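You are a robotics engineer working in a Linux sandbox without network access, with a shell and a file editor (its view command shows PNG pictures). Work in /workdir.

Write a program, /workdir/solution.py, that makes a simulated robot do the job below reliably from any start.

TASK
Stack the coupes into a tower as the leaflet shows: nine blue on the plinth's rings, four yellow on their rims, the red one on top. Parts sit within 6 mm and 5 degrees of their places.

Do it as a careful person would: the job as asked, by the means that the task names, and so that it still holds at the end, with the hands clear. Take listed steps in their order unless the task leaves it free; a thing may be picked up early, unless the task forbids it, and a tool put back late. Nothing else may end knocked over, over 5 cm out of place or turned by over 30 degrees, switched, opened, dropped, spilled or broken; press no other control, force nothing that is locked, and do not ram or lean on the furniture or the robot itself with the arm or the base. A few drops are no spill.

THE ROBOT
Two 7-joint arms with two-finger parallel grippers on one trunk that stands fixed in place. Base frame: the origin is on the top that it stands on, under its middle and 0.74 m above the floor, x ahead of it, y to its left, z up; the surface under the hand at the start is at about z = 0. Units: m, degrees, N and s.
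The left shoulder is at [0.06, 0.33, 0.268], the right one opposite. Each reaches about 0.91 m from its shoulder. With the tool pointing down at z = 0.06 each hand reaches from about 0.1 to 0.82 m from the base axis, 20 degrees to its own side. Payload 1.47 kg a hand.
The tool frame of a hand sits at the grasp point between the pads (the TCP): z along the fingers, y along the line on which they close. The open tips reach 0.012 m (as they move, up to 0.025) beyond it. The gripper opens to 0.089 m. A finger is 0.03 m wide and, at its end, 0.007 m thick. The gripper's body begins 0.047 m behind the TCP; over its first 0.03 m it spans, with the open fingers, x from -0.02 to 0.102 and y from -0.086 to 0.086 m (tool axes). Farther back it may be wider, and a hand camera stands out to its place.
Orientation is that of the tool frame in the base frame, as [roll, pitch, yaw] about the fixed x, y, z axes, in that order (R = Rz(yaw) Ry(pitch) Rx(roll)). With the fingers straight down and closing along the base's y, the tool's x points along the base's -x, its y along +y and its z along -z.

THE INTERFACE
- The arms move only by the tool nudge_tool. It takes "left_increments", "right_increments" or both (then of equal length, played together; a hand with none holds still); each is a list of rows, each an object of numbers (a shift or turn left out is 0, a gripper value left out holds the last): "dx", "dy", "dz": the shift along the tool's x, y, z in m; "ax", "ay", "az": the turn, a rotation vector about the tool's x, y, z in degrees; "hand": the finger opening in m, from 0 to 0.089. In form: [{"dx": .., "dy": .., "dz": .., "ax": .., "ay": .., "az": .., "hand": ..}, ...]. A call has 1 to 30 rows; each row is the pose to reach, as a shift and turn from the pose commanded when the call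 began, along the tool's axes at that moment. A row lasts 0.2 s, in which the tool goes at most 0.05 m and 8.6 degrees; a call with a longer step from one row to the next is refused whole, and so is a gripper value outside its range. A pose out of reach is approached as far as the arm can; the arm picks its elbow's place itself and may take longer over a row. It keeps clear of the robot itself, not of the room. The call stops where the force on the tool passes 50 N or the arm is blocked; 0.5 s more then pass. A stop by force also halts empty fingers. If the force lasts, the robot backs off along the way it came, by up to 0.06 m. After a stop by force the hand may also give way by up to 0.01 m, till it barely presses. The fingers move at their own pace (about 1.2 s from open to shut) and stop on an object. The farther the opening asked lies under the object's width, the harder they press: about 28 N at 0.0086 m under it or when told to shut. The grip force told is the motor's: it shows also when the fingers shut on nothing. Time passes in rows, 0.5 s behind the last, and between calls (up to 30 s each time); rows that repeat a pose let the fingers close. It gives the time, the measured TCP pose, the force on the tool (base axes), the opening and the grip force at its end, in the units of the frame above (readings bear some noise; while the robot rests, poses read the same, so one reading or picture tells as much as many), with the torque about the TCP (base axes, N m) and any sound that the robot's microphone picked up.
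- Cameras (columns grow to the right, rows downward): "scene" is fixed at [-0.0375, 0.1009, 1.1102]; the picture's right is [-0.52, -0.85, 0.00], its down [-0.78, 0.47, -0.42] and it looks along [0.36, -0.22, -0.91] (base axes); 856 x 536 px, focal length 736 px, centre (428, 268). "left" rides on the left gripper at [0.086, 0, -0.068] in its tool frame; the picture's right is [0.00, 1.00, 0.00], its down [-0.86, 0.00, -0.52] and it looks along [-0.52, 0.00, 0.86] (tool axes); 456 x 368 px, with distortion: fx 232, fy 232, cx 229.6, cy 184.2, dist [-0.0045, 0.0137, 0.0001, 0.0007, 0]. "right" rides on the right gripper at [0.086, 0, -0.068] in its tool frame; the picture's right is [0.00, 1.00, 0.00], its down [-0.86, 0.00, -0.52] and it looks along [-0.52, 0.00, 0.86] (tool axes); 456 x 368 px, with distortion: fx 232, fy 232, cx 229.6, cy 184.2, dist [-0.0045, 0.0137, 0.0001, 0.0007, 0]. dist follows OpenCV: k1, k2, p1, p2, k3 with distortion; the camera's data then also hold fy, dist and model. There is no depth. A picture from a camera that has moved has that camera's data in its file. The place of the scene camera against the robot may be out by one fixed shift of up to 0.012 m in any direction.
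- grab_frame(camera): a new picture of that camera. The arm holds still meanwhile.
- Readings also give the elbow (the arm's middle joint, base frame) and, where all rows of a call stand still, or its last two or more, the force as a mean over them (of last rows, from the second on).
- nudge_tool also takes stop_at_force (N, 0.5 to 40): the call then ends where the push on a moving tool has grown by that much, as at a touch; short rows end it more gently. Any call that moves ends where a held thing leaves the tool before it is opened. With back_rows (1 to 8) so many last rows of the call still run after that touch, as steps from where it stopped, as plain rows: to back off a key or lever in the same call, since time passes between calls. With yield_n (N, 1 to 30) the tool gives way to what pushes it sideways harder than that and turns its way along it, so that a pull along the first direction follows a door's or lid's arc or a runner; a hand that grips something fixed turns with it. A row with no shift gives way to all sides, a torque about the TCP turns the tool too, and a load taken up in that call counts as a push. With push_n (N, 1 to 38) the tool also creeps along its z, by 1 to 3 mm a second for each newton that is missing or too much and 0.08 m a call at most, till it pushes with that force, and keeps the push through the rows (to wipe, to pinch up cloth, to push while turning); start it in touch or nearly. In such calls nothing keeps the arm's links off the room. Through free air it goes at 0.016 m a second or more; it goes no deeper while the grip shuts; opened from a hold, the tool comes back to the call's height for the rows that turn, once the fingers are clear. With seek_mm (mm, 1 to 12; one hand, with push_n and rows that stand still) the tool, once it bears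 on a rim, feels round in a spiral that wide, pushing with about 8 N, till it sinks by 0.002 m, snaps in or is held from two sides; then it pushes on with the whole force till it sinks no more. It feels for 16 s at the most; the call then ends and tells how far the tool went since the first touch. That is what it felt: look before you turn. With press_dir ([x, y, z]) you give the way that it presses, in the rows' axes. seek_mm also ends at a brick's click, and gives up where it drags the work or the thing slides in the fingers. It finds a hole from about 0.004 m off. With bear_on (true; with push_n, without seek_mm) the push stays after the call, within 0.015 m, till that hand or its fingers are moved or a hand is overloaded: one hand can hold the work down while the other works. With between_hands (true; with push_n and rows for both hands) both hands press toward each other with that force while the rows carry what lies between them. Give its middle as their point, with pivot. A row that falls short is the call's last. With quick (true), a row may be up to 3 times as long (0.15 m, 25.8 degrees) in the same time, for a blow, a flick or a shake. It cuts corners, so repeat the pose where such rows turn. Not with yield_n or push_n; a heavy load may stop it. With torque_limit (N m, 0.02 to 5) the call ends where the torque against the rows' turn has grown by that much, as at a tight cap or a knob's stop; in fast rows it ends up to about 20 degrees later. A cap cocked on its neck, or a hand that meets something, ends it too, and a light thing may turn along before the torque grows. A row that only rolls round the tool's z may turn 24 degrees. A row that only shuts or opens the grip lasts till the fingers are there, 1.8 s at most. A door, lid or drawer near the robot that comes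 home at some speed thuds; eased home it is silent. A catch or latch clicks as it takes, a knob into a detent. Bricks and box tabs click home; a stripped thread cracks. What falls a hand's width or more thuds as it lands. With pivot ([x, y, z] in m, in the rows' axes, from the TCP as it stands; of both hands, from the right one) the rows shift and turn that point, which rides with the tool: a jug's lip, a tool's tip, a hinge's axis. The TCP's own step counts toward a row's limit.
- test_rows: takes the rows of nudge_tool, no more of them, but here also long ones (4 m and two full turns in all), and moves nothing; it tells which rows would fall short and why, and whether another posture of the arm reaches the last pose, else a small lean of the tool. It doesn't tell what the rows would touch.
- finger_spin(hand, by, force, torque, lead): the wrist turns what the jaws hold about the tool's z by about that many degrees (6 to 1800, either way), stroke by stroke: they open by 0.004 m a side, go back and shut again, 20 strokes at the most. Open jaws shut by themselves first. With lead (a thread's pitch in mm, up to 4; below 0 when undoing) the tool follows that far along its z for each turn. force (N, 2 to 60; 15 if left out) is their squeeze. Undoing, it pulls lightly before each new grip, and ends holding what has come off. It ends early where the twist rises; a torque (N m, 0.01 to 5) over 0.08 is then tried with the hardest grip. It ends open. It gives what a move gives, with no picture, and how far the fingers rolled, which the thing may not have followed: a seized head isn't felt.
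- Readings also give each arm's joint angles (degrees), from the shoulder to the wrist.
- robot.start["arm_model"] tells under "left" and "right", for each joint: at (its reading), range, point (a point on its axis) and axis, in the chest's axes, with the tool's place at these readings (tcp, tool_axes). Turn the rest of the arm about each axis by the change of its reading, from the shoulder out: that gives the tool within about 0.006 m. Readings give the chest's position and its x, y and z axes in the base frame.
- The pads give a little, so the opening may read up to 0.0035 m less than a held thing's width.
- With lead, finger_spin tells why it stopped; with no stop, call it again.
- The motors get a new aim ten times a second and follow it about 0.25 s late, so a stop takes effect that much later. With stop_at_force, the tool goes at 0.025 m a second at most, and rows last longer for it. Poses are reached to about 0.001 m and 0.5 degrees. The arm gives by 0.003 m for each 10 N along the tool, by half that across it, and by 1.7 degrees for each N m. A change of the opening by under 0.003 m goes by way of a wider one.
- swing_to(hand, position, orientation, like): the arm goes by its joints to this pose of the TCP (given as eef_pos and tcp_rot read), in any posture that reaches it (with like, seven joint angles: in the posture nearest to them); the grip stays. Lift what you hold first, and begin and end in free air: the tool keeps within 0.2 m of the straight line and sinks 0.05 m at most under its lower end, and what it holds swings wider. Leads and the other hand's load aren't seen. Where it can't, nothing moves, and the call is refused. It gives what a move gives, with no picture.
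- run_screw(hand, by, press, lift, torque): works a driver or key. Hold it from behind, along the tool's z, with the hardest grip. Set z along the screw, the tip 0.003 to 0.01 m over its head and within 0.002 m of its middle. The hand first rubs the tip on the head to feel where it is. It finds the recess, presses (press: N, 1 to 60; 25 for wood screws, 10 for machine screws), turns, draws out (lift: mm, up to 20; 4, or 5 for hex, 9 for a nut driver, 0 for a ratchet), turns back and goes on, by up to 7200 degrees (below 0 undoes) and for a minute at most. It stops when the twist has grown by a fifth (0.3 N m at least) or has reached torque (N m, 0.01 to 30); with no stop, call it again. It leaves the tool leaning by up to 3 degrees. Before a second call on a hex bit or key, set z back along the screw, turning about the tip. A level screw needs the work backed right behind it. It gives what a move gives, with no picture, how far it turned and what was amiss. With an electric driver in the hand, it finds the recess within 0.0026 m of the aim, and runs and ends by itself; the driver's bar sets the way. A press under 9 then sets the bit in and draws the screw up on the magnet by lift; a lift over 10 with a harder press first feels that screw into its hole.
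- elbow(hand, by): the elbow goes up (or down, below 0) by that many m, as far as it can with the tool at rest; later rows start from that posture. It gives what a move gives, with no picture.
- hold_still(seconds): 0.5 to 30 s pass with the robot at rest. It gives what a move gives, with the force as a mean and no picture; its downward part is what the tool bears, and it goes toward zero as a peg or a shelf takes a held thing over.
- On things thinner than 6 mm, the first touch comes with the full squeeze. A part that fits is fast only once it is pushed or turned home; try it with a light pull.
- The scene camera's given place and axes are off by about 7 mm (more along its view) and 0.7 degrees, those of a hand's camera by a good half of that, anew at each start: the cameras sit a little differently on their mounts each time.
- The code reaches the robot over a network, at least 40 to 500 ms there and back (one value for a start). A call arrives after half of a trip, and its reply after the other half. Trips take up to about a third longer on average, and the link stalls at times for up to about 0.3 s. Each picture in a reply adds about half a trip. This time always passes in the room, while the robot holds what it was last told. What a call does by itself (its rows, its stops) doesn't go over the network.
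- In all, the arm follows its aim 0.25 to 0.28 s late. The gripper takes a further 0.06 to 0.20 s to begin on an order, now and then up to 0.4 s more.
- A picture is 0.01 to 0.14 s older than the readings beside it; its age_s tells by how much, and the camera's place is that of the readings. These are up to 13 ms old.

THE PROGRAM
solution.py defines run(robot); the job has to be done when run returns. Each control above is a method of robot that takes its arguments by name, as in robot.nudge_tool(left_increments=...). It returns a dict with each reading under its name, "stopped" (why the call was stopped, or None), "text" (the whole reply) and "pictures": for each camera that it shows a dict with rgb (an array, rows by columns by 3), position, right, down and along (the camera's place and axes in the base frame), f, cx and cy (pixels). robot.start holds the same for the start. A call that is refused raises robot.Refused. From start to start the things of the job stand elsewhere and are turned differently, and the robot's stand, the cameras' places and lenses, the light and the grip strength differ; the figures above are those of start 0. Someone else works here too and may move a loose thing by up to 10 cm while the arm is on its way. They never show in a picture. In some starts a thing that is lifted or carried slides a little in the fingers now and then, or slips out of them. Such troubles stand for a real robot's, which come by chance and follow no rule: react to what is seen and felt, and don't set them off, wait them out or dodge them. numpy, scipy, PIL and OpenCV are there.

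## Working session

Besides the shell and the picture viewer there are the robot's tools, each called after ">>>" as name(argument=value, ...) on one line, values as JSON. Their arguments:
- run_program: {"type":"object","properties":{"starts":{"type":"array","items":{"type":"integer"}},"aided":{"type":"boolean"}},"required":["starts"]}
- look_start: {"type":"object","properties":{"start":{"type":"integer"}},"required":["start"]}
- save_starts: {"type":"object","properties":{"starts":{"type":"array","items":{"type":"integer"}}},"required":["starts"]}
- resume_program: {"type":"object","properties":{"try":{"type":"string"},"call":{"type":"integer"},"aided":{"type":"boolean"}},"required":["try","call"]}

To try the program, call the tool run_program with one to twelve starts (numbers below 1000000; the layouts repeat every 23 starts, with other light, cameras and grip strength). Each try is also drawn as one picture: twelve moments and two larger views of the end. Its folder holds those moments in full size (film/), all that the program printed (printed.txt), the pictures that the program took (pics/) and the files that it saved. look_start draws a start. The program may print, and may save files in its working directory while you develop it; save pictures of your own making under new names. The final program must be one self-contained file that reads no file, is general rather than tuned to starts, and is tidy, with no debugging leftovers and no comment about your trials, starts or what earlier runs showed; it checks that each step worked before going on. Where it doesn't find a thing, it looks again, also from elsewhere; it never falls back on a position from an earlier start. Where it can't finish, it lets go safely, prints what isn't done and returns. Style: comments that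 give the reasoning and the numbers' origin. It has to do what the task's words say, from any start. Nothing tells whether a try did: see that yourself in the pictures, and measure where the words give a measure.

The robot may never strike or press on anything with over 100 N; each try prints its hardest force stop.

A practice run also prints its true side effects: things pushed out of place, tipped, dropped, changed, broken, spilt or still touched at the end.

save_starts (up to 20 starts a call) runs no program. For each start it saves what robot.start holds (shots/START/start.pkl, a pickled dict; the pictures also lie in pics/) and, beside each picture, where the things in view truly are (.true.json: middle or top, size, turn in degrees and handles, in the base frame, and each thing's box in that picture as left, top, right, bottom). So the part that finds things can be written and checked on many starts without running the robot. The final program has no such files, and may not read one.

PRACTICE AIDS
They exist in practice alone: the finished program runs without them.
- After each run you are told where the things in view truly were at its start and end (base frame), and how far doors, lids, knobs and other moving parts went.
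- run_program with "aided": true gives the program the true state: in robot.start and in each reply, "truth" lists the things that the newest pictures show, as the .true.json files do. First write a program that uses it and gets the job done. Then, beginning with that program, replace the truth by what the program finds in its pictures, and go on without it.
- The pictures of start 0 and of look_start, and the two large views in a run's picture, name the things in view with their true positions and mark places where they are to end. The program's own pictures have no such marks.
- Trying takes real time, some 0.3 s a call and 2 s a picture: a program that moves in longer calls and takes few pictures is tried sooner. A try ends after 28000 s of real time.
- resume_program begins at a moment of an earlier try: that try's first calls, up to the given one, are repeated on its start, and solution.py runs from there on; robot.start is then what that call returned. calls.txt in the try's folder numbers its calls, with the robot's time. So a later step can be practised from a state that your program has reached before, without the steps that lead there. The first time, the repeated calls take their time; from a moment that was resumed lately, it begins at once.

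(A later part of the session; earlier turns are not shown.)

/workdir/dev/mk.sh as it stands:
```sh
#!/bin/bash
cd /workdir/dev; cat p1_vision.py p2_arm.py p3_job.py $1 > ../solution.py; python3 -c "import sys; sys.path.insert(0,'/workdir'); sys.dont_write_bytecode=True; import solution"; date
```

```bash
cd /workdir/dev; sed -n 278,306p p3_job.py; cat mock.py; cat dbg.py; cat rec.py; cat all.sh; cat c.py
```

```text
        if angles is None or arm.slack(angles) < 3 or self.other(arm).reach(pose) < 0.14:
            return np.inf
        return (max(15 - arm.slack(angles), 0) / 15 + 20 * max(0.05 - self.wall_room(arm, angles, pose), 0)
                + 20 * max(0.21 - self.other(arm).reach(pose), 0))

    def grips(self, arm, sole, gap, twists, pitch, points):
        """(cost, pose) of the grips round a sole that keep the hand off these points, best first."""
        points = points[np.linalg.norm(points[:, :2] - sole[:2], axis=1) < 0.35]
        options = []
        for twist in twists:
            pose = grip_pose(arm, sole, twist, pitch)
            room = clearance(pose, gap, points)
            if room > 0.002 and abs(twist) < MAX_TWIST:
                options.append((0.005 / min(room, 0.02) + self.strain(arm, pose), pose))
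        return sorted((option for option in options if option[0] < np.inf), key=lambda option: option[0])

    def picks(self, arm, coupe, pitch, points):
        """A leaning hand needs its wrist further out than the coupe, so it can hardly twist."""
        twists = np.arange(-45, 46, 15) if pitch else np.arange(-135, 136, 15)
        options = self.grips(arm, coupe.sole, WIDE, twists, pitch, points)
        return [(cost + bool(pitch) * abs(arm.twist(pose)) / 60, pose) for cost, pose in options]

    def puts(self, arm, slot, points):
        sole = self.sole_of(slot)
        twist = wrap(self.plinth[2] + heading(self.front) - heading(sole[:2] - arm.base))
        return [(cost + abs(arm.twist(pose) - twist) / 30, pose)
                for cost, pose in self.grips(arm, sole, AJAR, twist + np.array([0, -20, 20, -40, 40]), 0, points)]

    def choose_front(self):
"""Kinematic stand-in for the robot, to test the planner's logic offline."""
import sys, copy, types, time, os
sys.dont_write_bytecode = True
sys.path.insert(0, '/workdir')
os.environ.setdefault('OMP_NUM_THREADS','1'); os.environ.setdefault('OPENBLAS_NUM_THREADS','1')
import numpy as np, cv2
cv2.setNumThreads(1)
import c as C
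import solution as S
from scipy.spatial.transform import Rotation as Rot
COL = {'blue': (0.12, 0.30, 0.66), 'yellow': (0.80, 0.56, 0.10), 'red': (0.70, 0.10, 0.14)}
CAM = np.array([[0, 1, 0], [-0.857, 0, -0.515], [-0.515, 0, 0.857]])

def layout(L):
    th = []
    for k in (L, L + 23, L + 46):
        if k < 63:
            for t in C.truth(k):
                if not any(t['name'] == o['name'] and np.linalg.norm(np.subtract(t['centre'], o['centre'])) < 0.03 for o in th): th.append(t)
    return th

class Mock:
    class Refused(Exception): pass
    def __init__(self, n, slips=(), moves=(), seed=0, jitter=0):
        self.rng = np.random.default_rng(seed + n)
        st = C.start(n); th = layout(n % 23)
        self.st = st; self.t = 0; self.events = []; self.carries = 0; self.slips = dict(slips); self.moves = set(moves); self.pics = 0; self.tests = 0
        pl = [t for t in th if 'plinth' in t['name']][0]; lf = [t for t in th if t['name'] == 'leaflet'][0]
        self.plinth = np.array([*pl['centre'][:2], (pl['yaw'] + 45) % 90 - 45]); self.mid = self.plinth[1]
        self.leaflet = np.array([lf['centre'][0] - 0.0985, lf['centre'][1], (lf['yaw'] + 45) % 90 - 45])
        self.coupes = [S.Coupe(t['name'].split()[0], (*t['centre'][:2], 0)) for t in th if t['name'].endswith('coupe')]
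        for col, cnt in S.COUNTS.items():
            have = [k for k in self.coupes if k.colour == col]
            for k in have[cnt:]: self.coupes.remove(k)
            for _ in range(cnt - len(have)): self.coupes.append(S.Coupe(col, self.free_place(np.array([0.3, self.mid]), 0.45)))
        for _ in range(jitter):
            for k in list(self.coupes):
                self.coupes.remove(k); self.coupes.append(S.Coupe(k.colour, self.free_place(k.sole[:2], 0.1)))
        self.start = st
        self.arms = {s: S.Arm(self, s) for s in ('left', 'right')}
        self.q = {s: a.angles for s, a in self.arms.items()}
        self.pose = {s: a.pose.copy() for s, a in self.arms.items()}
        self.gap = {s: 0.089 for s in self.arms}; self.held = {s: None for s in self.arms}; self.force = {s: 0 for s in self.arms}
        self.rays = {}; self.travel = 0
        self.start = dict(st, pictures={c: self.render(c) for c in ('scene', 'left', 'right')})
    def free_place(self, near, within):
        while True:
            p = near + self.rng.uniform(-within, within, 2)
            if (np.linalg.norm(p - near) < within and 0.02 < p[0] < self.leaflet[0] - 0.04 and abs(p[1] - self.mid) < 0.5
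                and min(np.linalg.norm(p - b) for b in ((.06, .33), (.06, -.33), (0, 0))) > 0.105
                and np.abs(S.turned(p - self.plinth[:2], -self.plinth[2])).max() > 0.15
                and all(np.linalg.norm(k.along(0.04)[:2] - p) > 0.083 for k in self.coupes)): return np.append(p, 0)
    def render(self, cam):
        self.pics += 1
        p = {k: v for k, v in self.st['pictures'][cam].items() if k != 'rgb'}
        h, w = self.st['pictures'][cam]['rgb'].shape[:2]
        if cam != 'scene':
            R = S.axes_of(self.pose[cam]); p['position'] = (self.pose[cam][:3] + R.apply([0.086, 0, -0.068])).tolist()
            p['right'], p['down'], p['along'] = R.apply(CAM / np.linalg.norm(CAM, axis=1, keepdims=True)).tolist()
        if cam not in self.rays:
            uv = np.stack(np.meshgrid(np.arange(w), np.arange(h)), -1).reshape(-1, 1, 2).astype(float)
            self.rays[cam] = S.at_height(cv2.undistortPoints(uv, C.K(p), C.D(p)).reshape(h, w, 2), 1).astype(np.float32)
        d = self.rays[cam] @ C.Rc(p).astype(np.float32); o = np.float32(p['position'])
        img = np.full((h, w, 3), 0.75, np.float32)
        t = (0.012 - o[2]) / np.minimum(d[..., 2], -1e-3); xy = S.turned(o[:2] + t[..., None] * d[..., :2] - self.plinth[:2], -self.plinth[2])
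        on = np.abs(xy).max(-1) < 0.105
        rr = np.linalg.norm(xy[on] - np.clip(np.round(xy[on] / 0.062), -1, 1) * 0.062, axis=-1); px = t[on] / p['f']
        img[on] = 0.16 + np.clip((0.0008 - np.abs(rr - 0.0256)) / px + 0.5, 0, 1)[:, None] * np.float32((0.5, 0.45, 0.36))
        a = self.leaflet[2]; up = np.append(S.unit(a) * 0.5, 0.866); ac = np.append(S.unit(a + 90), 0); n = np.cross(up, ac); o0 = np.append(self.leaflet[:2], 0)
        t = ((o0 - o) @ n) / (d @ n + 1e-9); P = o + t[..., None] * d - o0
        row = np.floor(15.5 - P @ up / 0.02).astype(int); col = np.floor(10.5 - P @ ac / 0.02).astype(int)
        on = (t > 0) & (row >= 0) & (row < 15) & (col >= 0) & (col < 21)
        img[on] = np.array([[0.2 + 0.3 * '#+.'.index(m) for m in r] for r in S.LEAFLET])[row[on], col[on], None]
        v = types.SimpleNamespace(position=o, axes=C.Rc(p), focal=np.array([p['f'], p.get('fy', p['f'])]), centre=np.array([p['cx'], p['cy']]), dist=C.D(p))
        def paint(part, colour, alpha):
            if ((part - o) @ v.axes[2]).min() < 0.01: return
            px = S.View.project(v, part); lo = np.clip(px.min(0).astype(int) - 2, 0, (w, h)); hi = np.clip(px.max(0).astype(int) + 3, 0, (w, h))
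            if (hi - lo).min() < 2: return
            m = np.zeros(((hi[1] - lo[1]) * 4, (hi[0] - lo[0]) * 4), np.uint8)
            cv2.fillConvexPoly(m, cv2.convexHull(np.round(((px - lo + 0.5) * 4 - 0.5) * 4).astype(np.int32)), 255, shift=2)
            m = cv2.resize(m, tuple(hi - lo), interpolation=cv2.INTER_AREA)[..., None] / 255 * alpha
            sub = img[lo[1]:hi[1], lo[0]:hi[0]]; sub += m * (np.float32(colour) - sub)
        for k in sorted(self.coupes, key=lambda k: -np.linalg.norm(k.along(0.05) - o)):
            bowl, foot, stem = k.parts(48)
            for part, al in ((foot, 0.9), (stem, 0.7), (bowl, 0.75)): paint(part, COL[k.colour], al)
        if cam != 'scene':
            for part in S.hand_corners(self.pose[cam], self.gap[cam])[:2]: paint(part, (0.08,) * 3, 1)
            img[int(0.85 * h):] = 0.1
        img = cv2.GaussianBlur(img, (0, 0), 0.6) + self.rng.normal(0, 0.004, img.shape).astype(np.float32)
        p['rgb'] = np.clip(img * 255, 0, 255).astype(np.uint8); p['age_s'] = 0.05
        if os.environ.get('PICS'): cv2.imwrite('/tmp/mock_%03d_%s.png' % (self.pics, cam), p['rgb'][..., ::-1])
        return p
    def reply(self, stopped=None):
        r = {'t': round(self.t, 1), 'stopped': stopped, 'text': stopped or '', 'pictures': {}}
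        for s in self.arms:
            r.update({s + '_eef_pos': (self.pose[s][:3] + self.rng.normal(0, 0.0002, 3)).tolist(), s + '_tcp_rot': S.wrap(self.pose[s][3:]).tolist(), s + '_joint angles': self.q[s].tolist(),
                      s + '_finger_gap': self.gap[s], s + '_grip_force': self.force[s], s + '_wrist_force': [0, 0, 0]})
        return r
    def grab_frame(self, camera): self.t += 0.15; return {'pictures': {camera: self.render(camera)}}
    def hold_still(self, seconds): self.t += seconds; return self.reply()
    def goals(self, side, rows):
        p0 = self.pose[side]; R0 = S.axes_of(p0); out = []; last = p0
        for r in rows:
            e = (R0 * Rot.from_rotvec([r.get(k, 0) for k in ('ax', 'ay', 'az')], degrees=True)).as_euler('xyz', degrees=True)
            last = np.append(p0[:3] + R0.apply([r.get(k, 0) for k in ('dx', 'dy', 'dz')]), last[3:] + S.wrap(e - last[3:])); out.append(last)
        return out
    def tube(self, side, q):
        pts, ax, _ = self.arms[side].skeleton(q); b = self.arms[side].bulk(q)[0]
        chain = [pts[0] * (1, 1, 0), pts[0], b[0], b[1], b[2], b[3], b[4], pts[7] + (b[4] - pts[7]) * 0.3]
        return [np.linspace(a, z, 8) for a, z in zip(chain[:-1], chain[1:])]
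    def selfhit(self, side, q, pose):
        if q is None or self.arms[side].slack(q) < 0: return 'joint'
        o = 'left' if side == 'right' else 'right'; mine = self.tube(side, q); his = np.vstack(self.tube(o, self.q[o])); pole = np.linspace((-0.06, 0, 0), (-0.06, 0, 1), 40)
        allm = np.vstack(mine[1:])
        if np.linalg.norm(allm[:, None] - his, axis=-1).min() < 0.15: return 'other arm'
        if np.linalg.norm(allm[:, None] - pole, axis=-1).min() < 0.10: return 'pole'
        if S.clearance(pose, 0.08, np.vstack([pole, mine[0]])) < 0.0499: return 'body'
        if np.linalg.norm(np.vstack(mine[5:])[:, None] - mine[0], axis=-1).min() < 0.115: return 'shoulder'
        if np.linalg.norm(S.hand_corners(pose, 0.08).reshape(-1, 1, 3) - his, axis=-1).min() < 0.065: return 'other arm (hand)'
    def test_rows(self, **k):
        self.tests += 1; self.t += 0.5
        side = 'left' if 'left_increments' in k else 'right'; rows = k[side + '_increments']; assert len(rows) <= 30
        q = self.q[side]; g = np.vstack([self.pose[side]] + self.goals(side, rows))
        if np.linalg.norm(np.diff(g[:, :3], axis=0), axis=1).sum() > 4: raise self.Refused('long')
        for pose in S.eased(g, 0.04):
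            q = self.arms[side].solve(pose, q); why = self.selfhit(side, q, pose)
            if why: return {'text': 'would fall short: %s at %s' % (why, pose.round(2))}
        return {'text': 'every row is in reach'}
    def swing_to(self, hand, position, orientation, like):
        self.t += 1.5; self.q[hand] = self.arms[hand].solve(self.pose[hand], np.array(like)); return self.reply()
    def support(self, k):
        z = 0.012 if np.abs(S.turned(k.sole[:2] - self.plinth[:2], -self.plinth[2])).max() < 0.105 else 0
        return max([z] + [o.sole[2] + 0.078 for o in self.coupes if o is not k and o.tilt < 5 and np.linalg.norm(o.sole[:2] - k.sole[:2]) < 0.05 and o.sole[2] + 0.06 < k.sole[2]])
    def lay(self, k):
        """Put it on its side somewhere near."""
        self.coupes.remove(k); p = self.free_place(k.sole[:2], 0.2); self.coupes.append(k)
        k.axes = Rot.from_euler('yz', [86.7, self.rng.uniform(-180, 180)], degrees=True); k.sole = p + (0, 0, 0.024) - 0.039 * k.axis * (1, 1, 0)
    def note(self, what):
        if what[:30] not in [e[:30] for e in self.events[-2:]]: self.events.append(what); print('  MOCK EVENT', what)
    def grip(self, side, want):
        pose = self.pose[side]; R = S.axes_of(pose); k = self.held[side]
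        if k is not None and want > 0.056:
            self.held[side] = None; low = k.shell()[:, 2].min(); sup = self.support(k)
            if k.tilt < 15 and low - sup < 0.02: k.axes = Rot.identity(); k.sole[2] = sup
            else: self.note('dropped %.3f tilt %.0f' % (low - sup, k.tilt)); self.lay(k)
        if self.held[side] is None:
            self.gap[side] = want; self.force[side] = 0
            for k in self.coupes:
                loc = R.apply(k.along(0.071) - pose[:3], inverse=True)
                if want < 0.056 and abs(loc[0]) < 0.016 and abs(loc[1]) < 0.014 and -0.016 < loc[2] < 0.024:
                    k.sole = k.sole - R.apply([0, loc[1], 0]); self.held[side] = k; self.gap[side] = 0.0555; self.force[side] = 28; self.carries += 1; self.travel = 0
                    self.slip_at = self.rng.uniform(0.05, 0.3)
    def nudge_tool(self, stop_at_force=None, **k):
        side = 'left' if 'left_increments' in k else 'right'; rows = k[side + '_increments']; assert 0 < len(rows) <= 30
        arm = self.arms[side]; self.t += 0.7; goals = self.goals(side, rows)
        for a, b in zip([self.pose[side]] + goals, goals):
            if np.linalg.norm(a[:3] - b[:3]) > 0.0501 or np.degrees((S.axes_of(a).inv() * S.axes_of(b)).magnitude()) > 8.61: raise self.Refused('long row')
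        if self.carries in self.moves and self.held[side] is None and goals[-1][2] < 0.13 and not stop_at_force and len(rows) > 6:
            k = min(self.coupes, key=lambda k: np.linalg.norm(k.sole[:2] - goals[-1][:2]))
            if k.sole[2] < 0.005:
                self.moves.discard(self.carries); self.coupes.remove(k); k.sole = self.free_place(k.sole[:2], 0.1); self.coupes.append(k); print('  MOCK moved', k.colour, k.sole.round(3))
        for row, goal in zip(rows, goals):
            self.t += 0.2
            if 'hand' in row: self.grip(side, row['hand'])
            n = int(np.linalg.norm(goal[:3] - self.pose[side][:3]) / (0.001 if stop_at_force else 0.02)) + 1
            for pose in np.linspace(self.pose[side], goal, n + 1)[1:]:
                q = arm.solve(pose, self.q[side]); why = self.selfhit(side, q, pose) if not stop_at_force else None
                if why: self.note('fell short: ' + why + str(pose.round(2))); return self.reply()
                h = self.held[side]; others = [o.shell() for o in self.coupes if o is not h and np.linalg.norm(o.sole - pose[:3]) < 0.3]
                pts = np.vstack(others + [S.leaflet_sheet(self.leaflet, 0.02)])
                hit = 'hand' if S.clearance(pose, self.gap[side], pts) <= 0 or S.hand_corners(pose, self.gap[side])[..., 2].min() < 0 else None
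                if h is not None:
                    new = S.carried(h, self.pose[side], pose); low = new.shell()[:, 2].min() - 0.002
                    if low < self.support(h) - 0.0003 and pose[2] < self.pose[side][2] - 1e-4:
                        if not stop_at_force: self.note('held rams support')
                        return self.reply('touch')
                    if new.clearance(pts) <= 0 and np.linalg.norm(new.shell()[::3, None] - pts, axis=-1).min() < 0.002: hit = 'held'
                if hit:
                    self.note('%s hits something at %s guarded=%s' % (hit, pose.round(3), stop_at_force)); return self.reply('the force on the tool passed its limit')
                m, r = arm.bulk(q); room = (0.64 - np.abs(m[:, 1] - self.mid) - r).min()
                if room < 0 and self.t > 12: self.note('wall %s %.3f' % (side, room))
                if h is not None:
                    h.sole, h.axes = new.sole, new.axes; self.travel += np.linalg.norm(pose[:3] - self.pose[side][:3])
                self.pose[side], self.q[side] = pose, q
                if h is not None and self.carries in self.slips and self.travel > self.slip_at:
                    kind = self.slips.pop(self.carries); print('  MOCK slip', kind, h.sole.round(3))
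                    if kind == 'slide':
                        ax = h.axes.apply(S.axes_of(pose).apply([0, 1, 0]), inverse=True); m = h.moved([0, 0, -0.004, *(ax[:2] * self.rng.uniform(-10, 10))]); h.sole, h.axes = m.sole, m.axes
                    else:
                        self.held[side] = None; self.gap[side] = 0.04
                        if kind == 'lie': self.lay(h)
                        else:
                            self.coupes.remove(h); h.sole = self.free_place(h.sole[:2], 0.2); self.coupes.append(h); h.axes = Rot.identity()
                            if kind == 'flip': h.axes = Rot.from_euler('x', 180, degrees=True); h.sole[2] = 0.078
                        return self.reply('what the hand held has left it')
        return self.reply()
    def verdict(self):
        slots = [(0, c, 'blue') for c in S.RINGS] + [(1, c / 2, 'yellow') for c in S.RINGS if c.all()] + [(2, np.zeros(2), 'red')]
        errs = [min(np.linalg.norm(k.sole - S.at_height(S.on_plinth(self.plinth, c), 0.012 + 0.078 * l)) + (k.tilt > 5) for k in self.coupes if k.colour == col) for l, c, col in slots]
        return '%s done=%d worst=%.1f carries=%d t=%d pics=%d tests=%d events=%s' % ('OK ' if max(errs) < 0.006 and not self.events else 'BAD', sum(e < 0.006 for e in errs), max(errs) * 1000, self.carries, self.t, self.pics, self.tests, self.events)

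def one(n, **k):
    m = Mock(n, **k); t0 = time.time()
    S.Recorder.save = lambda self: None
    try: S.run(m)
    except Exception:
        import traceback; traceback.print_exc(file=sys.stdout); m.events.append('CRASH')
    print('RESULT', n, m.verdict(), 'cpu %d' % (time.time() - t0), flush=True)

if __name__ == '__main__':
    k = eval(os.environ.get('OPT', '{}'))
    for n in sys.argv[1:]: one(int(n), **k)


class Recorder:
    def __init__(self, robot):
        self._robot, self.start, self.Refused, self.log = robot, robot.start, robot.Refused, [("start", {}, robot.start)]

    def __getattr__(self, name):
        def call(**kwargs):
            try:
                reply = getattr(self._robot, name)(**kwargs)
            except self.Refused as refusal:
                self.log.append((name, kwargs, {"refused": str(refusal)}))
                raise
            self.log.append((name, kwargs, reply))
            return reply
        return call

    def save(self):
        import pickle
        def slim(reply):
            reply = dict(reply)
            if reply.get("pictures"):
                reply["pictures"] = {c: {k: v for k, v in p.items() if k != "rgb"} for c, p in reply["pictures"].items()}
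            return reply
        pickle.dump([(n, k, slim(r)) for n, k, r in self.log], open("log.pkl", "wb"))


np.set_printoptions(suppress=True, linewidth=200)
RECORDER = None


def dbg(*words):
    print("[%d]" % (len(RECORDER.log) - 1 if RECORDER else 0), *words)


def run(robot):
    global RECORDER
    RECORDER = Recorder(robot)
    try:
        Job(RECORDER).build()
    finally:
        RECORDER.save()


class Recorder:
    def __init__(self, robot):
        self._robot, self.start, self.Refused, self.log = robot, robot.start, robot.Refused, [("start", {}, robot.start)]

    def __getattr__(self, name):
        def call(**kwargs):
            try:
                reply = getattr(self._robot, name)(**kwargs)
            except self.Refused as refusal:
                self.log.append((name, kwargs, {"refused": str(refusal)}))
                raise
            self.log.append((name, kwargs, reply))
            return reply
        return call

    def save(self):
        import pickle
        def slim(reply):
            reply = dict(reply)
            if reply.get("pictures"):
                reply["pictures"] = {c: {k: v for k, v in p.items() if k != "rgb"} for c, p in reply["pictures"].items()}
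            return reply
        pickle.dump([(n, k, slim(r)) for n, k, r in self.log], open("log.pkl", "wb"))
#!/bin/bash
# usage: all.sh tag starts...
tag=$1; shift; mkdir -p /tmp/mock/$tag; cd /workdir/dev
printf '%s\n' "$@" | xargs -P 2 -I{} sh -c "timeout 400 python3 mock.py {} > /tmp/mock/$tag/{}.txt 2>&1"
for n in "$@"; do echo "$(tail -1 /tmp/mock/$tag/$n.txt | cut -c1-250) no=$(grep -c '  no ' /tmp/mock/$tag/$n.txt) park=$(grep -c 'COULD NOT' /tmp/mock/$tag/$n.txt) trouble=$(grep -c TROUBLE /tmp/mock/$tag/$n.txt)"; done
import pickle,glob,cv2,numpy as np,json
from scipy.optimize import least_squares
from scipy.spatial.transform import Rotation as Rot
def K(p): return np.array([[p['f'],0,p['cx']],[0,p.get('fy',p['f']),p['cy']],[0,0,1.]])
def D(p): return np.array(p.get('dist',np.zeros(5)),float)
def Rc(p): return np.array([p['right'],p['down'],p['along']],float)
def proj(p,X):
    q=(np.asarray(X,float)-p['position'])@Rc(p).T
    return cv2.projectPoints(q.reshape(-1,3),np.zeros(3),np.zeros(3),K(p),D(p))[0].reshape(-1,2)
def rays(p,uv):
    n=cv2.undistortPoints(np.asarray(uv,float).reshape(-1,1,2),K(p),D(p)).reshape(-1,2)
    return np.c_[n,np.ones(len(n))]@Rc(p)
def onplane(p,uv,z):
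    d=rays(p,uv); return p['position']+d*((z-p['position'][2])/d[:,2])[:,None]
def start(s): return pickle.load(open(f'/workdir/shots/{s}/start.pkl','rb'))
def truth(s):
    th={}
    for c in ('scene','left','right'):
        for t in json.load(open(f'/workdir/shots/{s}/pics/000_{c}.true.json'))['things']:
            th[(t['name'],tuple(t['centre']))]=t
    return list(th.values())
def grid(ims,n):
    ims=list(ims)
    while len(ims)%n: ims.append(ims[0]*0)
    return np.vstack([np.hstack(ims[i:i+n]) for i in range(0,len(ims),n)])
```

```bash
cd /workdir/dev; ./mk.sh dbg.py; for n in 0 15 19 21; do echo "== $n"; grep -v "^\[[0-9]*\]    \|COULD NOT" /tmp/mock/a/$n.txt | cut -c1-170 | grep -v "held\|down\|  new" | head -50; done
```

```text
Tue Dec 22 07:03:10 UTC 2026
== 0
[8] cal left 0 0.19 203 [ 0.379  -0.195  -2.0008]
[11] cal left 100 0.25 210 [ 0.379  -0.195  -1.9974]
[11] plinth at [ 0.379  -0.195  -1.9972], rings fit to 0.03 mm; leaflet at [ 0.51  -0.188  0.   ] {'left': array([ 0. , -0. , -0. ,  0.1,  0.1,  0.1]), 'scene': array([-0
[11] missing [] 14
[11] front [1. 1.] 43.002818478619076
[16] pick right yellow [ 0.1525 -0.5098  0.    ] moved [0.  0.1 0. ] 0.96 gap 0.0555 28 twist 0 pitch 20.0
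[18]   high [ 0.  -0.   0.1] tilt 0.1 0.9 gap 0.0555
[27] None: off by [-0.1 -0.   0. ] mm 1.0 right 41.1 [ 0.17 -0.56  0.  ]
[28]   no right [ 0.08  -0.202  0.   ] 0 20.0 -> [ 0.2  -0.11  0.  ] -45
[28]   no right [ 0.08  -0.202  0.   ] 0 20.0 -> [ 0.14 -0.02  0.  ] 0
[28]   no right [ 0.08  -0.202  0.   ] 0 20.0 -> [ 0.2  -0.11  0.  ] -89
[28]   no right [ 0.08  -0.202  0.   ] 0 20.0 -> [ 0.14 -0.02  0.  ] 45
[28]   no right [ 0.08  -0.202  0.   ] 0 20.0 -> [ 0.2  -0.05  0.  ] -45
[28]   no right [ 0.08  -0.202  0.   ] 29 32.0 -> [ 0.14 -0.02  0.  ] 44
[28]   no right [ 0.08  -0.202  0.   ] 29 32.0 -> [ 0.2  -0.11  0.  ] -44
[28]   no right [ 0.08  -0.202  0.   ] 29 32.0 -> [ 0.14 -0.02  0.  ] 0
[28]   no right [ 0.08  -0.202  0.   ] 29 32.0 -> [0.14 0.01 0.  ] 89
[28]   no right [ 0.08  -0.202  0.   ] 29 32.0 -> [ 0.2  -0.08  0.  ] -89
[28]   no right [ 0.08  -0.202  0.   ] 29 44.0 -> [ 0.14 -0.02  0.  ] 44
[28]   no right [ 0.08  -0.202  0.   ] 29 44.0 -> [ 0.2  -0.11  0.  ] -44
[28]   no right [ 0.08  -0.202  0.   ] 29 44.0 -> [ 0.2  -0.08  0.  ] -89
[28]   no right [ 0.08  -0.202  0.   ] 29 44.0 -> [0.14 0.01 0.  ] 89
[28]   no right [ 0.08  -0.202  0.   ] 29 44.0 -> [ 0.14 -0.02  0.  ] -89
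[28]   no right [ 0.112 -0.112  0.   ] 0 0.0 -> [ 0.17 -0.05  0.  ] 0
[28]   no right [ 0.112 -0.112  0.   ] 0 0.0 -> [ 0.17 -0.05  0.  ] -44
[28]   no right [ 0.112 -0.112  0.   ] -29 0.0 -> [ 0.17 -0.05  0.  ] -44
[28]   no right [ 0.112 -0.112  0.   ] -29 0.0 -> [ 0.17 -0.05  0.  ] 0
[28]   no right [ 0.112 -0.112  0.   ] 29 0.0 -> [ 0.17 -0.05  0.  ] 0
[28]   no right [ 0.112 -0.112  0.   ] 0 20.0 -> [ 0.14 -0.02  0.  ] 0
[28]   no right [ 0.112 -0.112  0.   ] 0 20.0 -> [ 0.2  -0.11  0.  ] -45
[28]   no right [ 0.112 -0.112  0.   ] 0 20.0 -> [ 0.17 -0.05  0.  ] 45
[28]   no right [ 0.112 -0.112  0.   ] 0 20.0 -> [ 0.2  -0.05  0.  ] -45
[28]   no right [ 0.112 -0.112  0.   ] 0 20.0 -> [ 0.17 -0.05  0.  ] 89
[28]   no right [ 0.112 -0.112  0.   ] 0 32.0 -> [ 0.14 -0.02  0.  ] 0
[28]   no right [ 0.112 -0.112  0.   ] 0 32.0 -> [ 0.2  -0.11  0.  ] 44
[28]   no right [ 0.112 -0.112  0.   ] 0 32.0 -> [ 0.2  -0.11  0.  ] -44
[28]   no right [ 0.112 -0.112  0.   ] 0 32.0 -> [ 0.17 -0.05  0.  ] 89
[28]   no right [ 0.112 -0.112  0.   ] 0 32.0 -> [ 0.2  -0.05  0.  ] -44
[28]   no right [ 0.112 -0.112  0.   ] 0 44.0 -> [ 0.2  -0.11  0.  ] -44
[28]   no right [ 0.112 -0.112  0.   ] 0 44.0 -> [ 0.2  -0.11  0.  ] 44
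[28]   no right [ 0.112 -0.112  0.   ] 0 44.0 -> [ 0.14 -0.02  0.  ] 44
[28]   no right [ 0.112 -0.112  0.   ] 0 44.0 -> [ 0.17 -0.05  0.  ] 89
[28]   no right [ 0.112 -0.112  0.   ] 0 44.0 -> [ 0.2  -0.08  0.  ] -89
[35] pick left yellow [ 0.112 -0.112  0.   ] moved [ 0.1 -0.   0. ] 1.0 gap 0.0555 28 twist 89 pitch 0.0
  MOCK EVENT wall left -0.011
  MOCK EVENT wall left -0.022
  MOCK EVENT wall left -0.031
[37]   high [0.2 0.1 0.3] tilt 0.1 1.0 gap 0.0555
  MOCK EVENT wall left -0.030
  MOCK EVENT wall left -0.029
== 15
[8] cal left -100 0.24 214 [ 0.294  -0.018  -0.0028]
[11] cal left 0 0.17 202 [ 0.294  -0.018   0.0043]
[14] cal left 100 0.21 211 [ 0.294  -0.018  -0.0022]
[20] cal right 100 0.23 212 [ 0.294 -0.018  0.005]
[24] cal right 0 0.17 202 [ 0.294  -0.018  -0.0018]
[27] cal right -100 0.21 210 [ 0.294  -0.018  -0.0023]
[27] plinth at [ 0.294  -0.018   0.0008], rings fit to 0.03 mm; leaflet at [0.53 0.06 0.  ] {'left': array([-0. , -0. , -0. ,  0.2, -0.1, -0. ]), 'right': array([-0. , -0
[27] missing [] 14
[27] front [1. 1.] 45.000788982590564
[32] pick right blue [ 0.149 -0.258  0.   ] moved [0.  0.1 0. ] 0.96 gap 0.0555 28 twist 29 pitch 32.0
[34]   high [-0.2  0.1  0.2] tilt 0.1 1.0 gap 0.0555
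[43] None: off by [0. 0. 0.] mm 0.95 right 71.7 [ 0.38 -0.2   0.  ]
[52] pick left blue [0.212 0.339 0.   ] moved [0.1 0.  0. ] 0.96 gap 0.0555 28 twist 0 pitch 20.0
[54]   high [-0.  0.  0.] tilt 0.2 0.92 gap 0.0555
[63] None: off by [-0.   0.1  0. ] mm 1.0 left 102.2 [0.32 0.37 0.  ]
[64]   no left [0.212 0.444 0.   ] -15 20.0 -> [0.41 0.43 0.  ] 0
[69] pick left yellow [0.212 0.444 0.   ] moved [-0.  0.  0.] 0.96 gap 0.0555 28 twist -15 pitch 20.0
[71]   high [ 0.  -0.1  0.1] tilt 0.1 0.92 gap 0.0555
[80] None: off by [-0.1 -0.   0. ] mm 1.0 left 125.1 [0.41 0.43 0.  ]
[86] pick left blue [0.461 0.078 0.   ] moved [0. 0. 0.] 0.97 gap 0.0555 28 twist -15 pitch 0.0
[88]   high [0.2 0.4 0.3] tilt 0.1 1.0 gap 0.0555
[97] blue at [-1.0, -1.0]: off by [-0.  -0.1 -0. ] mm 1.0 left 149.7 [ 0.232 -0.08   0.012]
[104] pick left blue [0.446 0.195 0.   ] moved [-0.  -0.1  0. ] 1.0 gap 0.0555 28 twist 104 pitch 0.0
[106]   high [0.1 0.1 0.1] tilt 0.1 1.0 gap 0.0555
[115] blue at [0.0, -1.0]: off by [-0.1 -0.1 -0. ] mm 0.98 left 174.9 [ 0.294 -0.08   0.012]
[121] pick left blue [0.3199 0.3701 0.    ] moved [-0. -0.  0.] 1.0 gap 0.0555 28 twist 104 pitch 0.0
[123]   high [0.  0.1 0.2] tilt 0.0 1.0 gap 0.0555
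[132] blue at [1.0, -1.0]: off by [ 0.  -0.2 -0. ] mm 0.98 left 200.4 [ 0.356 -0.08   0.012]
[141] pick right blue [ 0.38 -0.2   0.  ] moved [-0. -0.  0.] 1.0 gap 0.0555 28 twist -15 pitch 0.0
[143]   high [0.1 0.2 0.4] tilt 0.1 0.97 gap 0.0555
[152] blue at [-1.0, 0.0]: off by [-0.1 -0.  -0. ] mm 0.98 right 231.7 [ 0.232 -0.018  0.012]
[159] pick right blue [ 0.341 -0.281  0.   ] moved [-0.1  0.1  0. ] 1.0 gap 0.0555 28 twist -15 pitch 0.0
[161]   high [0.1 0.3 0.4] tilt 0.1 1.0 gap 0.0555
[170] blue at [-1.0, 1.0]: off by [-0.  -0.1 -0. ] mm 0.98 right 257.9 [0.232 0.044 0.012]
[176] pick right blue [ 0.33  -0.375  0.   ] moved [0. 0. 0.] 1.0 gap 0.0555 28 twist -15 pitch 0.0
[178]   high [-0.  -0.1 -0.3] tilt 0.2 0.43 gap 0.0555
[187] blue at [0.0, 0.0]: off by [ 0.  -0.1 -0. ] mm 0.89 right 283.7 [ 0.294 -0.018  0.012]
[193] pick right blue [ 0.446 -0.426  0.   ] moved [-0. -0.  0.] 1.0 gap 0.0555 28 twist -15 pitch 0.0
[195]   high [-0.  -0.1 -0.1] tilt 0.1 0.43 gap 0.0555
[204] blue at [0.0, 1.0]: off by [ 0.1  0.  -0. ] mm 0.89 right 309.6 [0.294 0.044 0.012]
[210] pick right blue [0.221 0.196 0.   ] moved [ 0.1 -0.1  0. ] 1.0 gap 0.0555 28 twist -15 pitch 0.0
[212]   high [ 0.   0.2 -0. ] tilt 0.1 0.43 gap 0.0555
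[221] blue at [1.0, 0.0]: off by [-0.  0. -0.] mm 0.89 right 333.0 [ 0.356 -0.018  0.012]
[226]   no left [ 0.034 -0.123  0.   ] 89 0.0 -> [0.356 0.044 0.012] 88
[227]   no left [ 0.034 -0.123  0.   ] 59 0.0 -> [0.356 0.044 0.012] 88
[228]   no left [ 0.034 -0.123  0.   ] 30 0.0 -> [0.356 0.044 0.012] 88
[229]   no left [ 0.034 -0.123  0.   ] 0 0.0 -> [0.356 0.044 0.012] 88
[230]   no left [ 0.034 -0.123  0.   ] 119 0.0 -> [0.356 0.044 0.012] 88
[231]   no right [ 0.034 -0.123  0.   ] 0 20.0 -> [ 0.32 -0.26  0.  ] -45
[232]   no right [ 0.034 -0.123  0.   ] 0 20.0 -> [ 0.35 -0.2   0.  ] -45
== 19
[8] cal left -100 0.29 216 [ 0.219   0.028  -4.0001]
[11] cal left 0 0.2 202 [ 0.219   0.028  -3.9998]
[15] cal left 100 0.26 210 [ 0.219  0.028 -4.002]
[21] cal right -100 0.28 212 [ 0.219   0.028  -3.9977]
[25] cal right 0 0.21 199 [ 0.219   0.028  -3.9988]
[28] cal right 100 0.29 216 [ 0.219   0.028  -3.9985]
[28] plinth at [ 0.219   0.028  -4.0017], rings fit to 0.02 mm; leaflet at [ 0.522 -0.152  0.   ] {'left': array([-0. ,  0.1,  0. , -0.2, -0. , -0.1]), 'right': array([-0
[28] missing [] 14
[28] front [1. 1.] 40.99826442213396
[34] pick right yellow [ 0.219 -0.381  0.   ] moved [0.1 0.1 0. ] 0.96 gap 0.0555 28 twist 0 pitch 20.0
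[36]   high [ 0.  -0.1  0.1] tilt 0.2 0.9 gap 0.0555
[45] None: off by [-0. -0.  0.] mm 1.0 right 72.3 [ 0.41 -0.38  0.  ]
[52] pick right blue [ 0.207 -0.28   0.   ] moved [-0.  0.  0.] 0.96 gap 0.0555 28 twist 0 pitch 20.0
[54]   high [ 0.2 -0.   0. ] tilt 0.2 0.92 gap 0.0555
[63] None: off by [-0. -0.  0.] mm 1.0 right 97.0 [ 0.29 -0.23  0.  ]
[71] pick left blue [0.205 0.338 0.   ] moved [0.  0.2 0. ] 0.96 gap 0.0555 28 twist 0 pitch 20.0
[73]   high [0.  0.1 0.1] tilt 0.2 0.9 gap 0.0555
[82] None: off by [-0.1  0.   0. ] mm 1.0 left 125.9 [0.29 0.43 0.  ]
[88] pick left yellow [0.141 0.22  0.   ] moved [0. 0. 0.] 0.97 gap 0.0555 28 twist 0 pitch 20.0
[90]   high [-0.  -0.   0.1] tilt 0.2 0.89 gap 0.0555
[99] None: off by [ 0.1 -0.1  0. ] mm 1.0 left 150.7 [0.38 0.19 0.  ]
[106] pick left blue [0.377 0.325 0.   ] moved [0.  0.1 0. ] 1.0 gap 0.0555 28 twist 15 pitch 0.0
[108]   high [0.1 0.1 0.2] tilt 0.0 1.0 gap 0.0555
[117] blue at [-1.0, -1.0]: off by [-0.1 -0.1 -0. ] mm 1.0 left 177.5 [ 0.1528 -0.0295  0.012 ]
[124] pick left blue [0.508 0.275 0.   ] moved [-0.1 -0.2  0. ] 1.0 gap 0.0555 28 twist 104 pitch 0.0
[126]   high [0.1 0.2 0.3] tilt 0.1 1.0 gap 0.0555
[135] blue at [0.0, -1.0]: off by [-0.  -0.1 -0. ] mm 0.98 left 204.1 [ 0.2147 -0.0339  0.012 ]
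[141] pick left blue [0.2899 0.43   0.    ] moved [-0. -0.  0.] 1.0 gap 0.0555 28 twist 104 pitch 0.0
[143]   high [0.  0.  0.1] tilt 0.1 1.0 gap 0.0555
[152] blue at [1.0, -1.0]: off by [-0.1 -0.1 -0. ] mm 0.98 left 230.5 [ 0.2765 -0.0382  0.012 ]
[158] pick left blue [0.4314 0.4041 0.    ] moved [ 0. -0.  0.] 1.0 gap 0.0555 28 twist 104 pitch 0.0
[160]   high [0.1 0.1 0.1] tilt 0.1 0.97 gap 0.0555
[169] blue at [-1.0, 0.0]: off by [-0.   0.1 -0. ] mm 0.96 left 256.6 [0.1571 0.0323 0.012 ]
[178] pick right blue [ 0.37  -0.172  0.   ] moved [0.1 0.2 0. ] 1.0 gap 0.0555 28 twist 0 pitch 0.0
[180]   high [0.  0.1 0.2] tilt 0.1 1.0 gap 0.0555
[189] blue at [-1.0, 1.0]: off by [-0.1 -0.1 -0. ] mm 0.98 right 287.7 [0.1615 0.0942 0.012 ]
[196] pick right blue [ 0.29   -0.2301  0.    ] moved [ 0.1 -0.   0. ] 0.98 gap 0.0555 28 twist -29 pitch 0.0
[198]   high [-0.  -0.1 -0. ] tilt 0.1 0.43 gap 0.0555
[207] blue at [0.0, 0.0]: off by [ 0.1  0.1 -0. ] mm 0.89 right 313.9 [0.219 0.028 0.012]
[213] pick right blue [ 0.362 -0.289  0.   ] moved [ 0. -0.  0.] 1.0 gap 0.0555 28 twist -30 pitch 0.0
[215]   high [0.2 0.1 0.1] tilt 0.2 0.43 gap 0.0555
[224] blue at [0.0, 1.0]: off by [ 0.1 -0.  -0. ] mm 0.89 right 338.9 [0.2233 0.0898 0.012 ]
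[230] pick right blue [ 0.33  -0.462  0.   ] moved [0.  0.1 0. ] 1.0 gap 0.0555 28 twist -15 pitch 0.0
[232]   high [0.1 0.1 0.2] tilt 0.2 0.43 gap 0.0555
[241] blue at [1.0, 0.0]: off by [ 0.1  0.1 -0. ] mm 0.9 right 365.0 [0.2808 0.0237 0.012 ]
[246]   no left [ 0.183 -0.183  0.   ] 89 0.0 -> [0.285 0.086 0.012] 87
[251] pick left blue [ 0.183 -0.183  0.   ] moved [-0.1 -0.   0. ] 1.0 gap 0.0555 28 twist 60 pitch 0.0
[253]   high [-0.1 -0.1 -0. ] tilt 0.1 0.43 gap 0.0555
[262] blue at [1.0, 1.0]: off by [ 0.1  0.1 -0. ] mm 0.87 left 398.4 [0.2852 0.0855 0.012 ]
[269] pick left yellow [0.296 0.228 0.   ] moved [-0.1 -0.1  0. ] 1.0 gap 0.0555 28 twist 119 pitch 0.0
== 21
[7] cal left -100 0.21 216 [ 0.245  -0.15   -0.0044]
[10] cal left 0 0.17 199 [ 0.245  -0.15    0.0021]
[13] cal left 100 0.22 211 [ 0.245  -0.15   -0.0024]
  MOCK EVENT wall left -0.003
  MOCK EVENT wall left -0.010
  MOCK EVENT wall left -0.016
  MOCK EVENT wall left -0.022
  MOCK EVENT wall left -0.026
  MOCK EVENT wall left -0.030
  MOCK EVENT wall left -0.033
  MOCK EVENT wall left -0.037
  MOCK EVENT wall left -0.041
  MOCK EVENT wall left -0.044
  MOCK EVENT wall left -0.046
  MOCK EVENT wall left -0.048
  MOCK EVENT wall left -0.050
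  MOCK EVENT wall left -0.051
  MOCK EVENT wall left -0.049
[19] cal right 100 0.22 211 [ 0.245  -0.15   -0.0109]
[23] cal right 0 0.23 216 [ 0.245 -0.15   0.   ]
[26] cal right -100 0.22 211 [ 0.245  -0.15   -0.0041]
[26] plinth at [ 0.245  -0.15   -0.0027], rings fit to 0.03 mm; leaflet at [ 0.478 -0.172  0.   ] {'left': array([ 0. , -0. , -0. ,  0.2,  0.1,  0. ]), 'right': array([ 0
[26] missing [] 14
[26] front [1. 1.] 44.99729198987663
[27]   no right [ 0.066 -0.446  0.   ] 0 32.0 -> [0.26 0.04 0.  ] 0
[27]   no right [ 0.066 -0.446  0.   ] 0 32.0 -> [0.2  0.04 0.  ] -45
[27]   no right [ 0.066 -0.446  0.   ] 0 32.0 -> [0.26 0.04 0.  ] -89
[27]   no right [ 0.066 -0.446  0.   ] 0 32.0 -> [0.2  0.04 0.  ] -89
[27]   no right [ 0.066 -0.446  0.   ] -29 32.0 -> [0.2  0.04 0.  ] -45
[27]   no right [ 0.066 -0.446  0.   ] 0 44.0 -> [0.2  0.04 0.  ] -89
[27]   no right [ 0.066 -0.446  0.   ] -29 44.0 -> [0.2  0.04 0.  ] -89
[27]   no right [ 0.066 -0.446  0.   ] 0 44.0 -> [0.2  0.04 0.  ] 89
[27]   no right [ 0.066 -0.446  0.   ] 0 44.0 -> [0.32 0.19 0.  ] -89
[27]   no right [ 0.066 -0.446  0.   ] 29 44.0 -> [0.2  0.04 0.  ] -89
[27]   no right [ 0.066 -0.446  0.   ] 0 32.0 -> [ 0.29 -0.44  0.  ] 44
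[27]   no right [ 0.066 -0.446  0.   ] 0 32.0 -> [ 0.29 -0.44  0.  ] -44
[27]   no right [ 0.066 -0.446  0.   ] 0 32.0 -> [ 0.32 -0.44  0.  ] -89
[27]   no right [ 0.066 -0.446  0.   ] 0 32.0 -> [ 0.29 -0.47  0.  ] 89
[27]   no right [ 0.066 -0.446  0.   ] -29 32.0 -> [ 0.29 -0.44  0.  ] -44
[27]   no right [ 0.066 -0.446  0.   ] 0 44.0 -> [ 0.29 -0.44  0.  ] 44
[27]   no right [ 0.066 -0.446  0.   ] 0 44.0 -> [ 0.29 -0.44  0.  ] -44
[27]   no right [ 0.066 -0.446  0.   ] 0 44.0 -> [ 0.29 -0.47  0.  ] 0
[27]   no right [ 0.066 -0.446  0.   ] -29 44.0 -> [ 0.29 -0.44  0.  ] -44
[27]   no right [ 0.066 -0.446  0.   ] -29 44.0 -> [ 0.29 -0.44  0.  ] 44
[32] pick right blue [ 0.192 -0.474  0.   ] moved [-0. -0.  0.] 0.95 gap 0.0555 28 twist 0 pitch 20.0
[34]   high [0.1 0.  0.1] tilt 0.2 0.9 gap 0.0555
[43] None: off by [ 0. -0.  0.] mm 1.0 right 70.7 [0.26 0.04 0.  ]
[45]   no right [ 0.063 -0.198  0.   ] 0 20.0 -> [0.32 0.19 0.  ] 0
[45]   no right [ 0.063 -0.198  0.   ] 0 20.0 -> [0.38 0.19 0.  ] 0
[46]   no right [ 0.063 -0.198  0.   ] 0 20.0 -> [0.38 0.19 0.  ] 45
```

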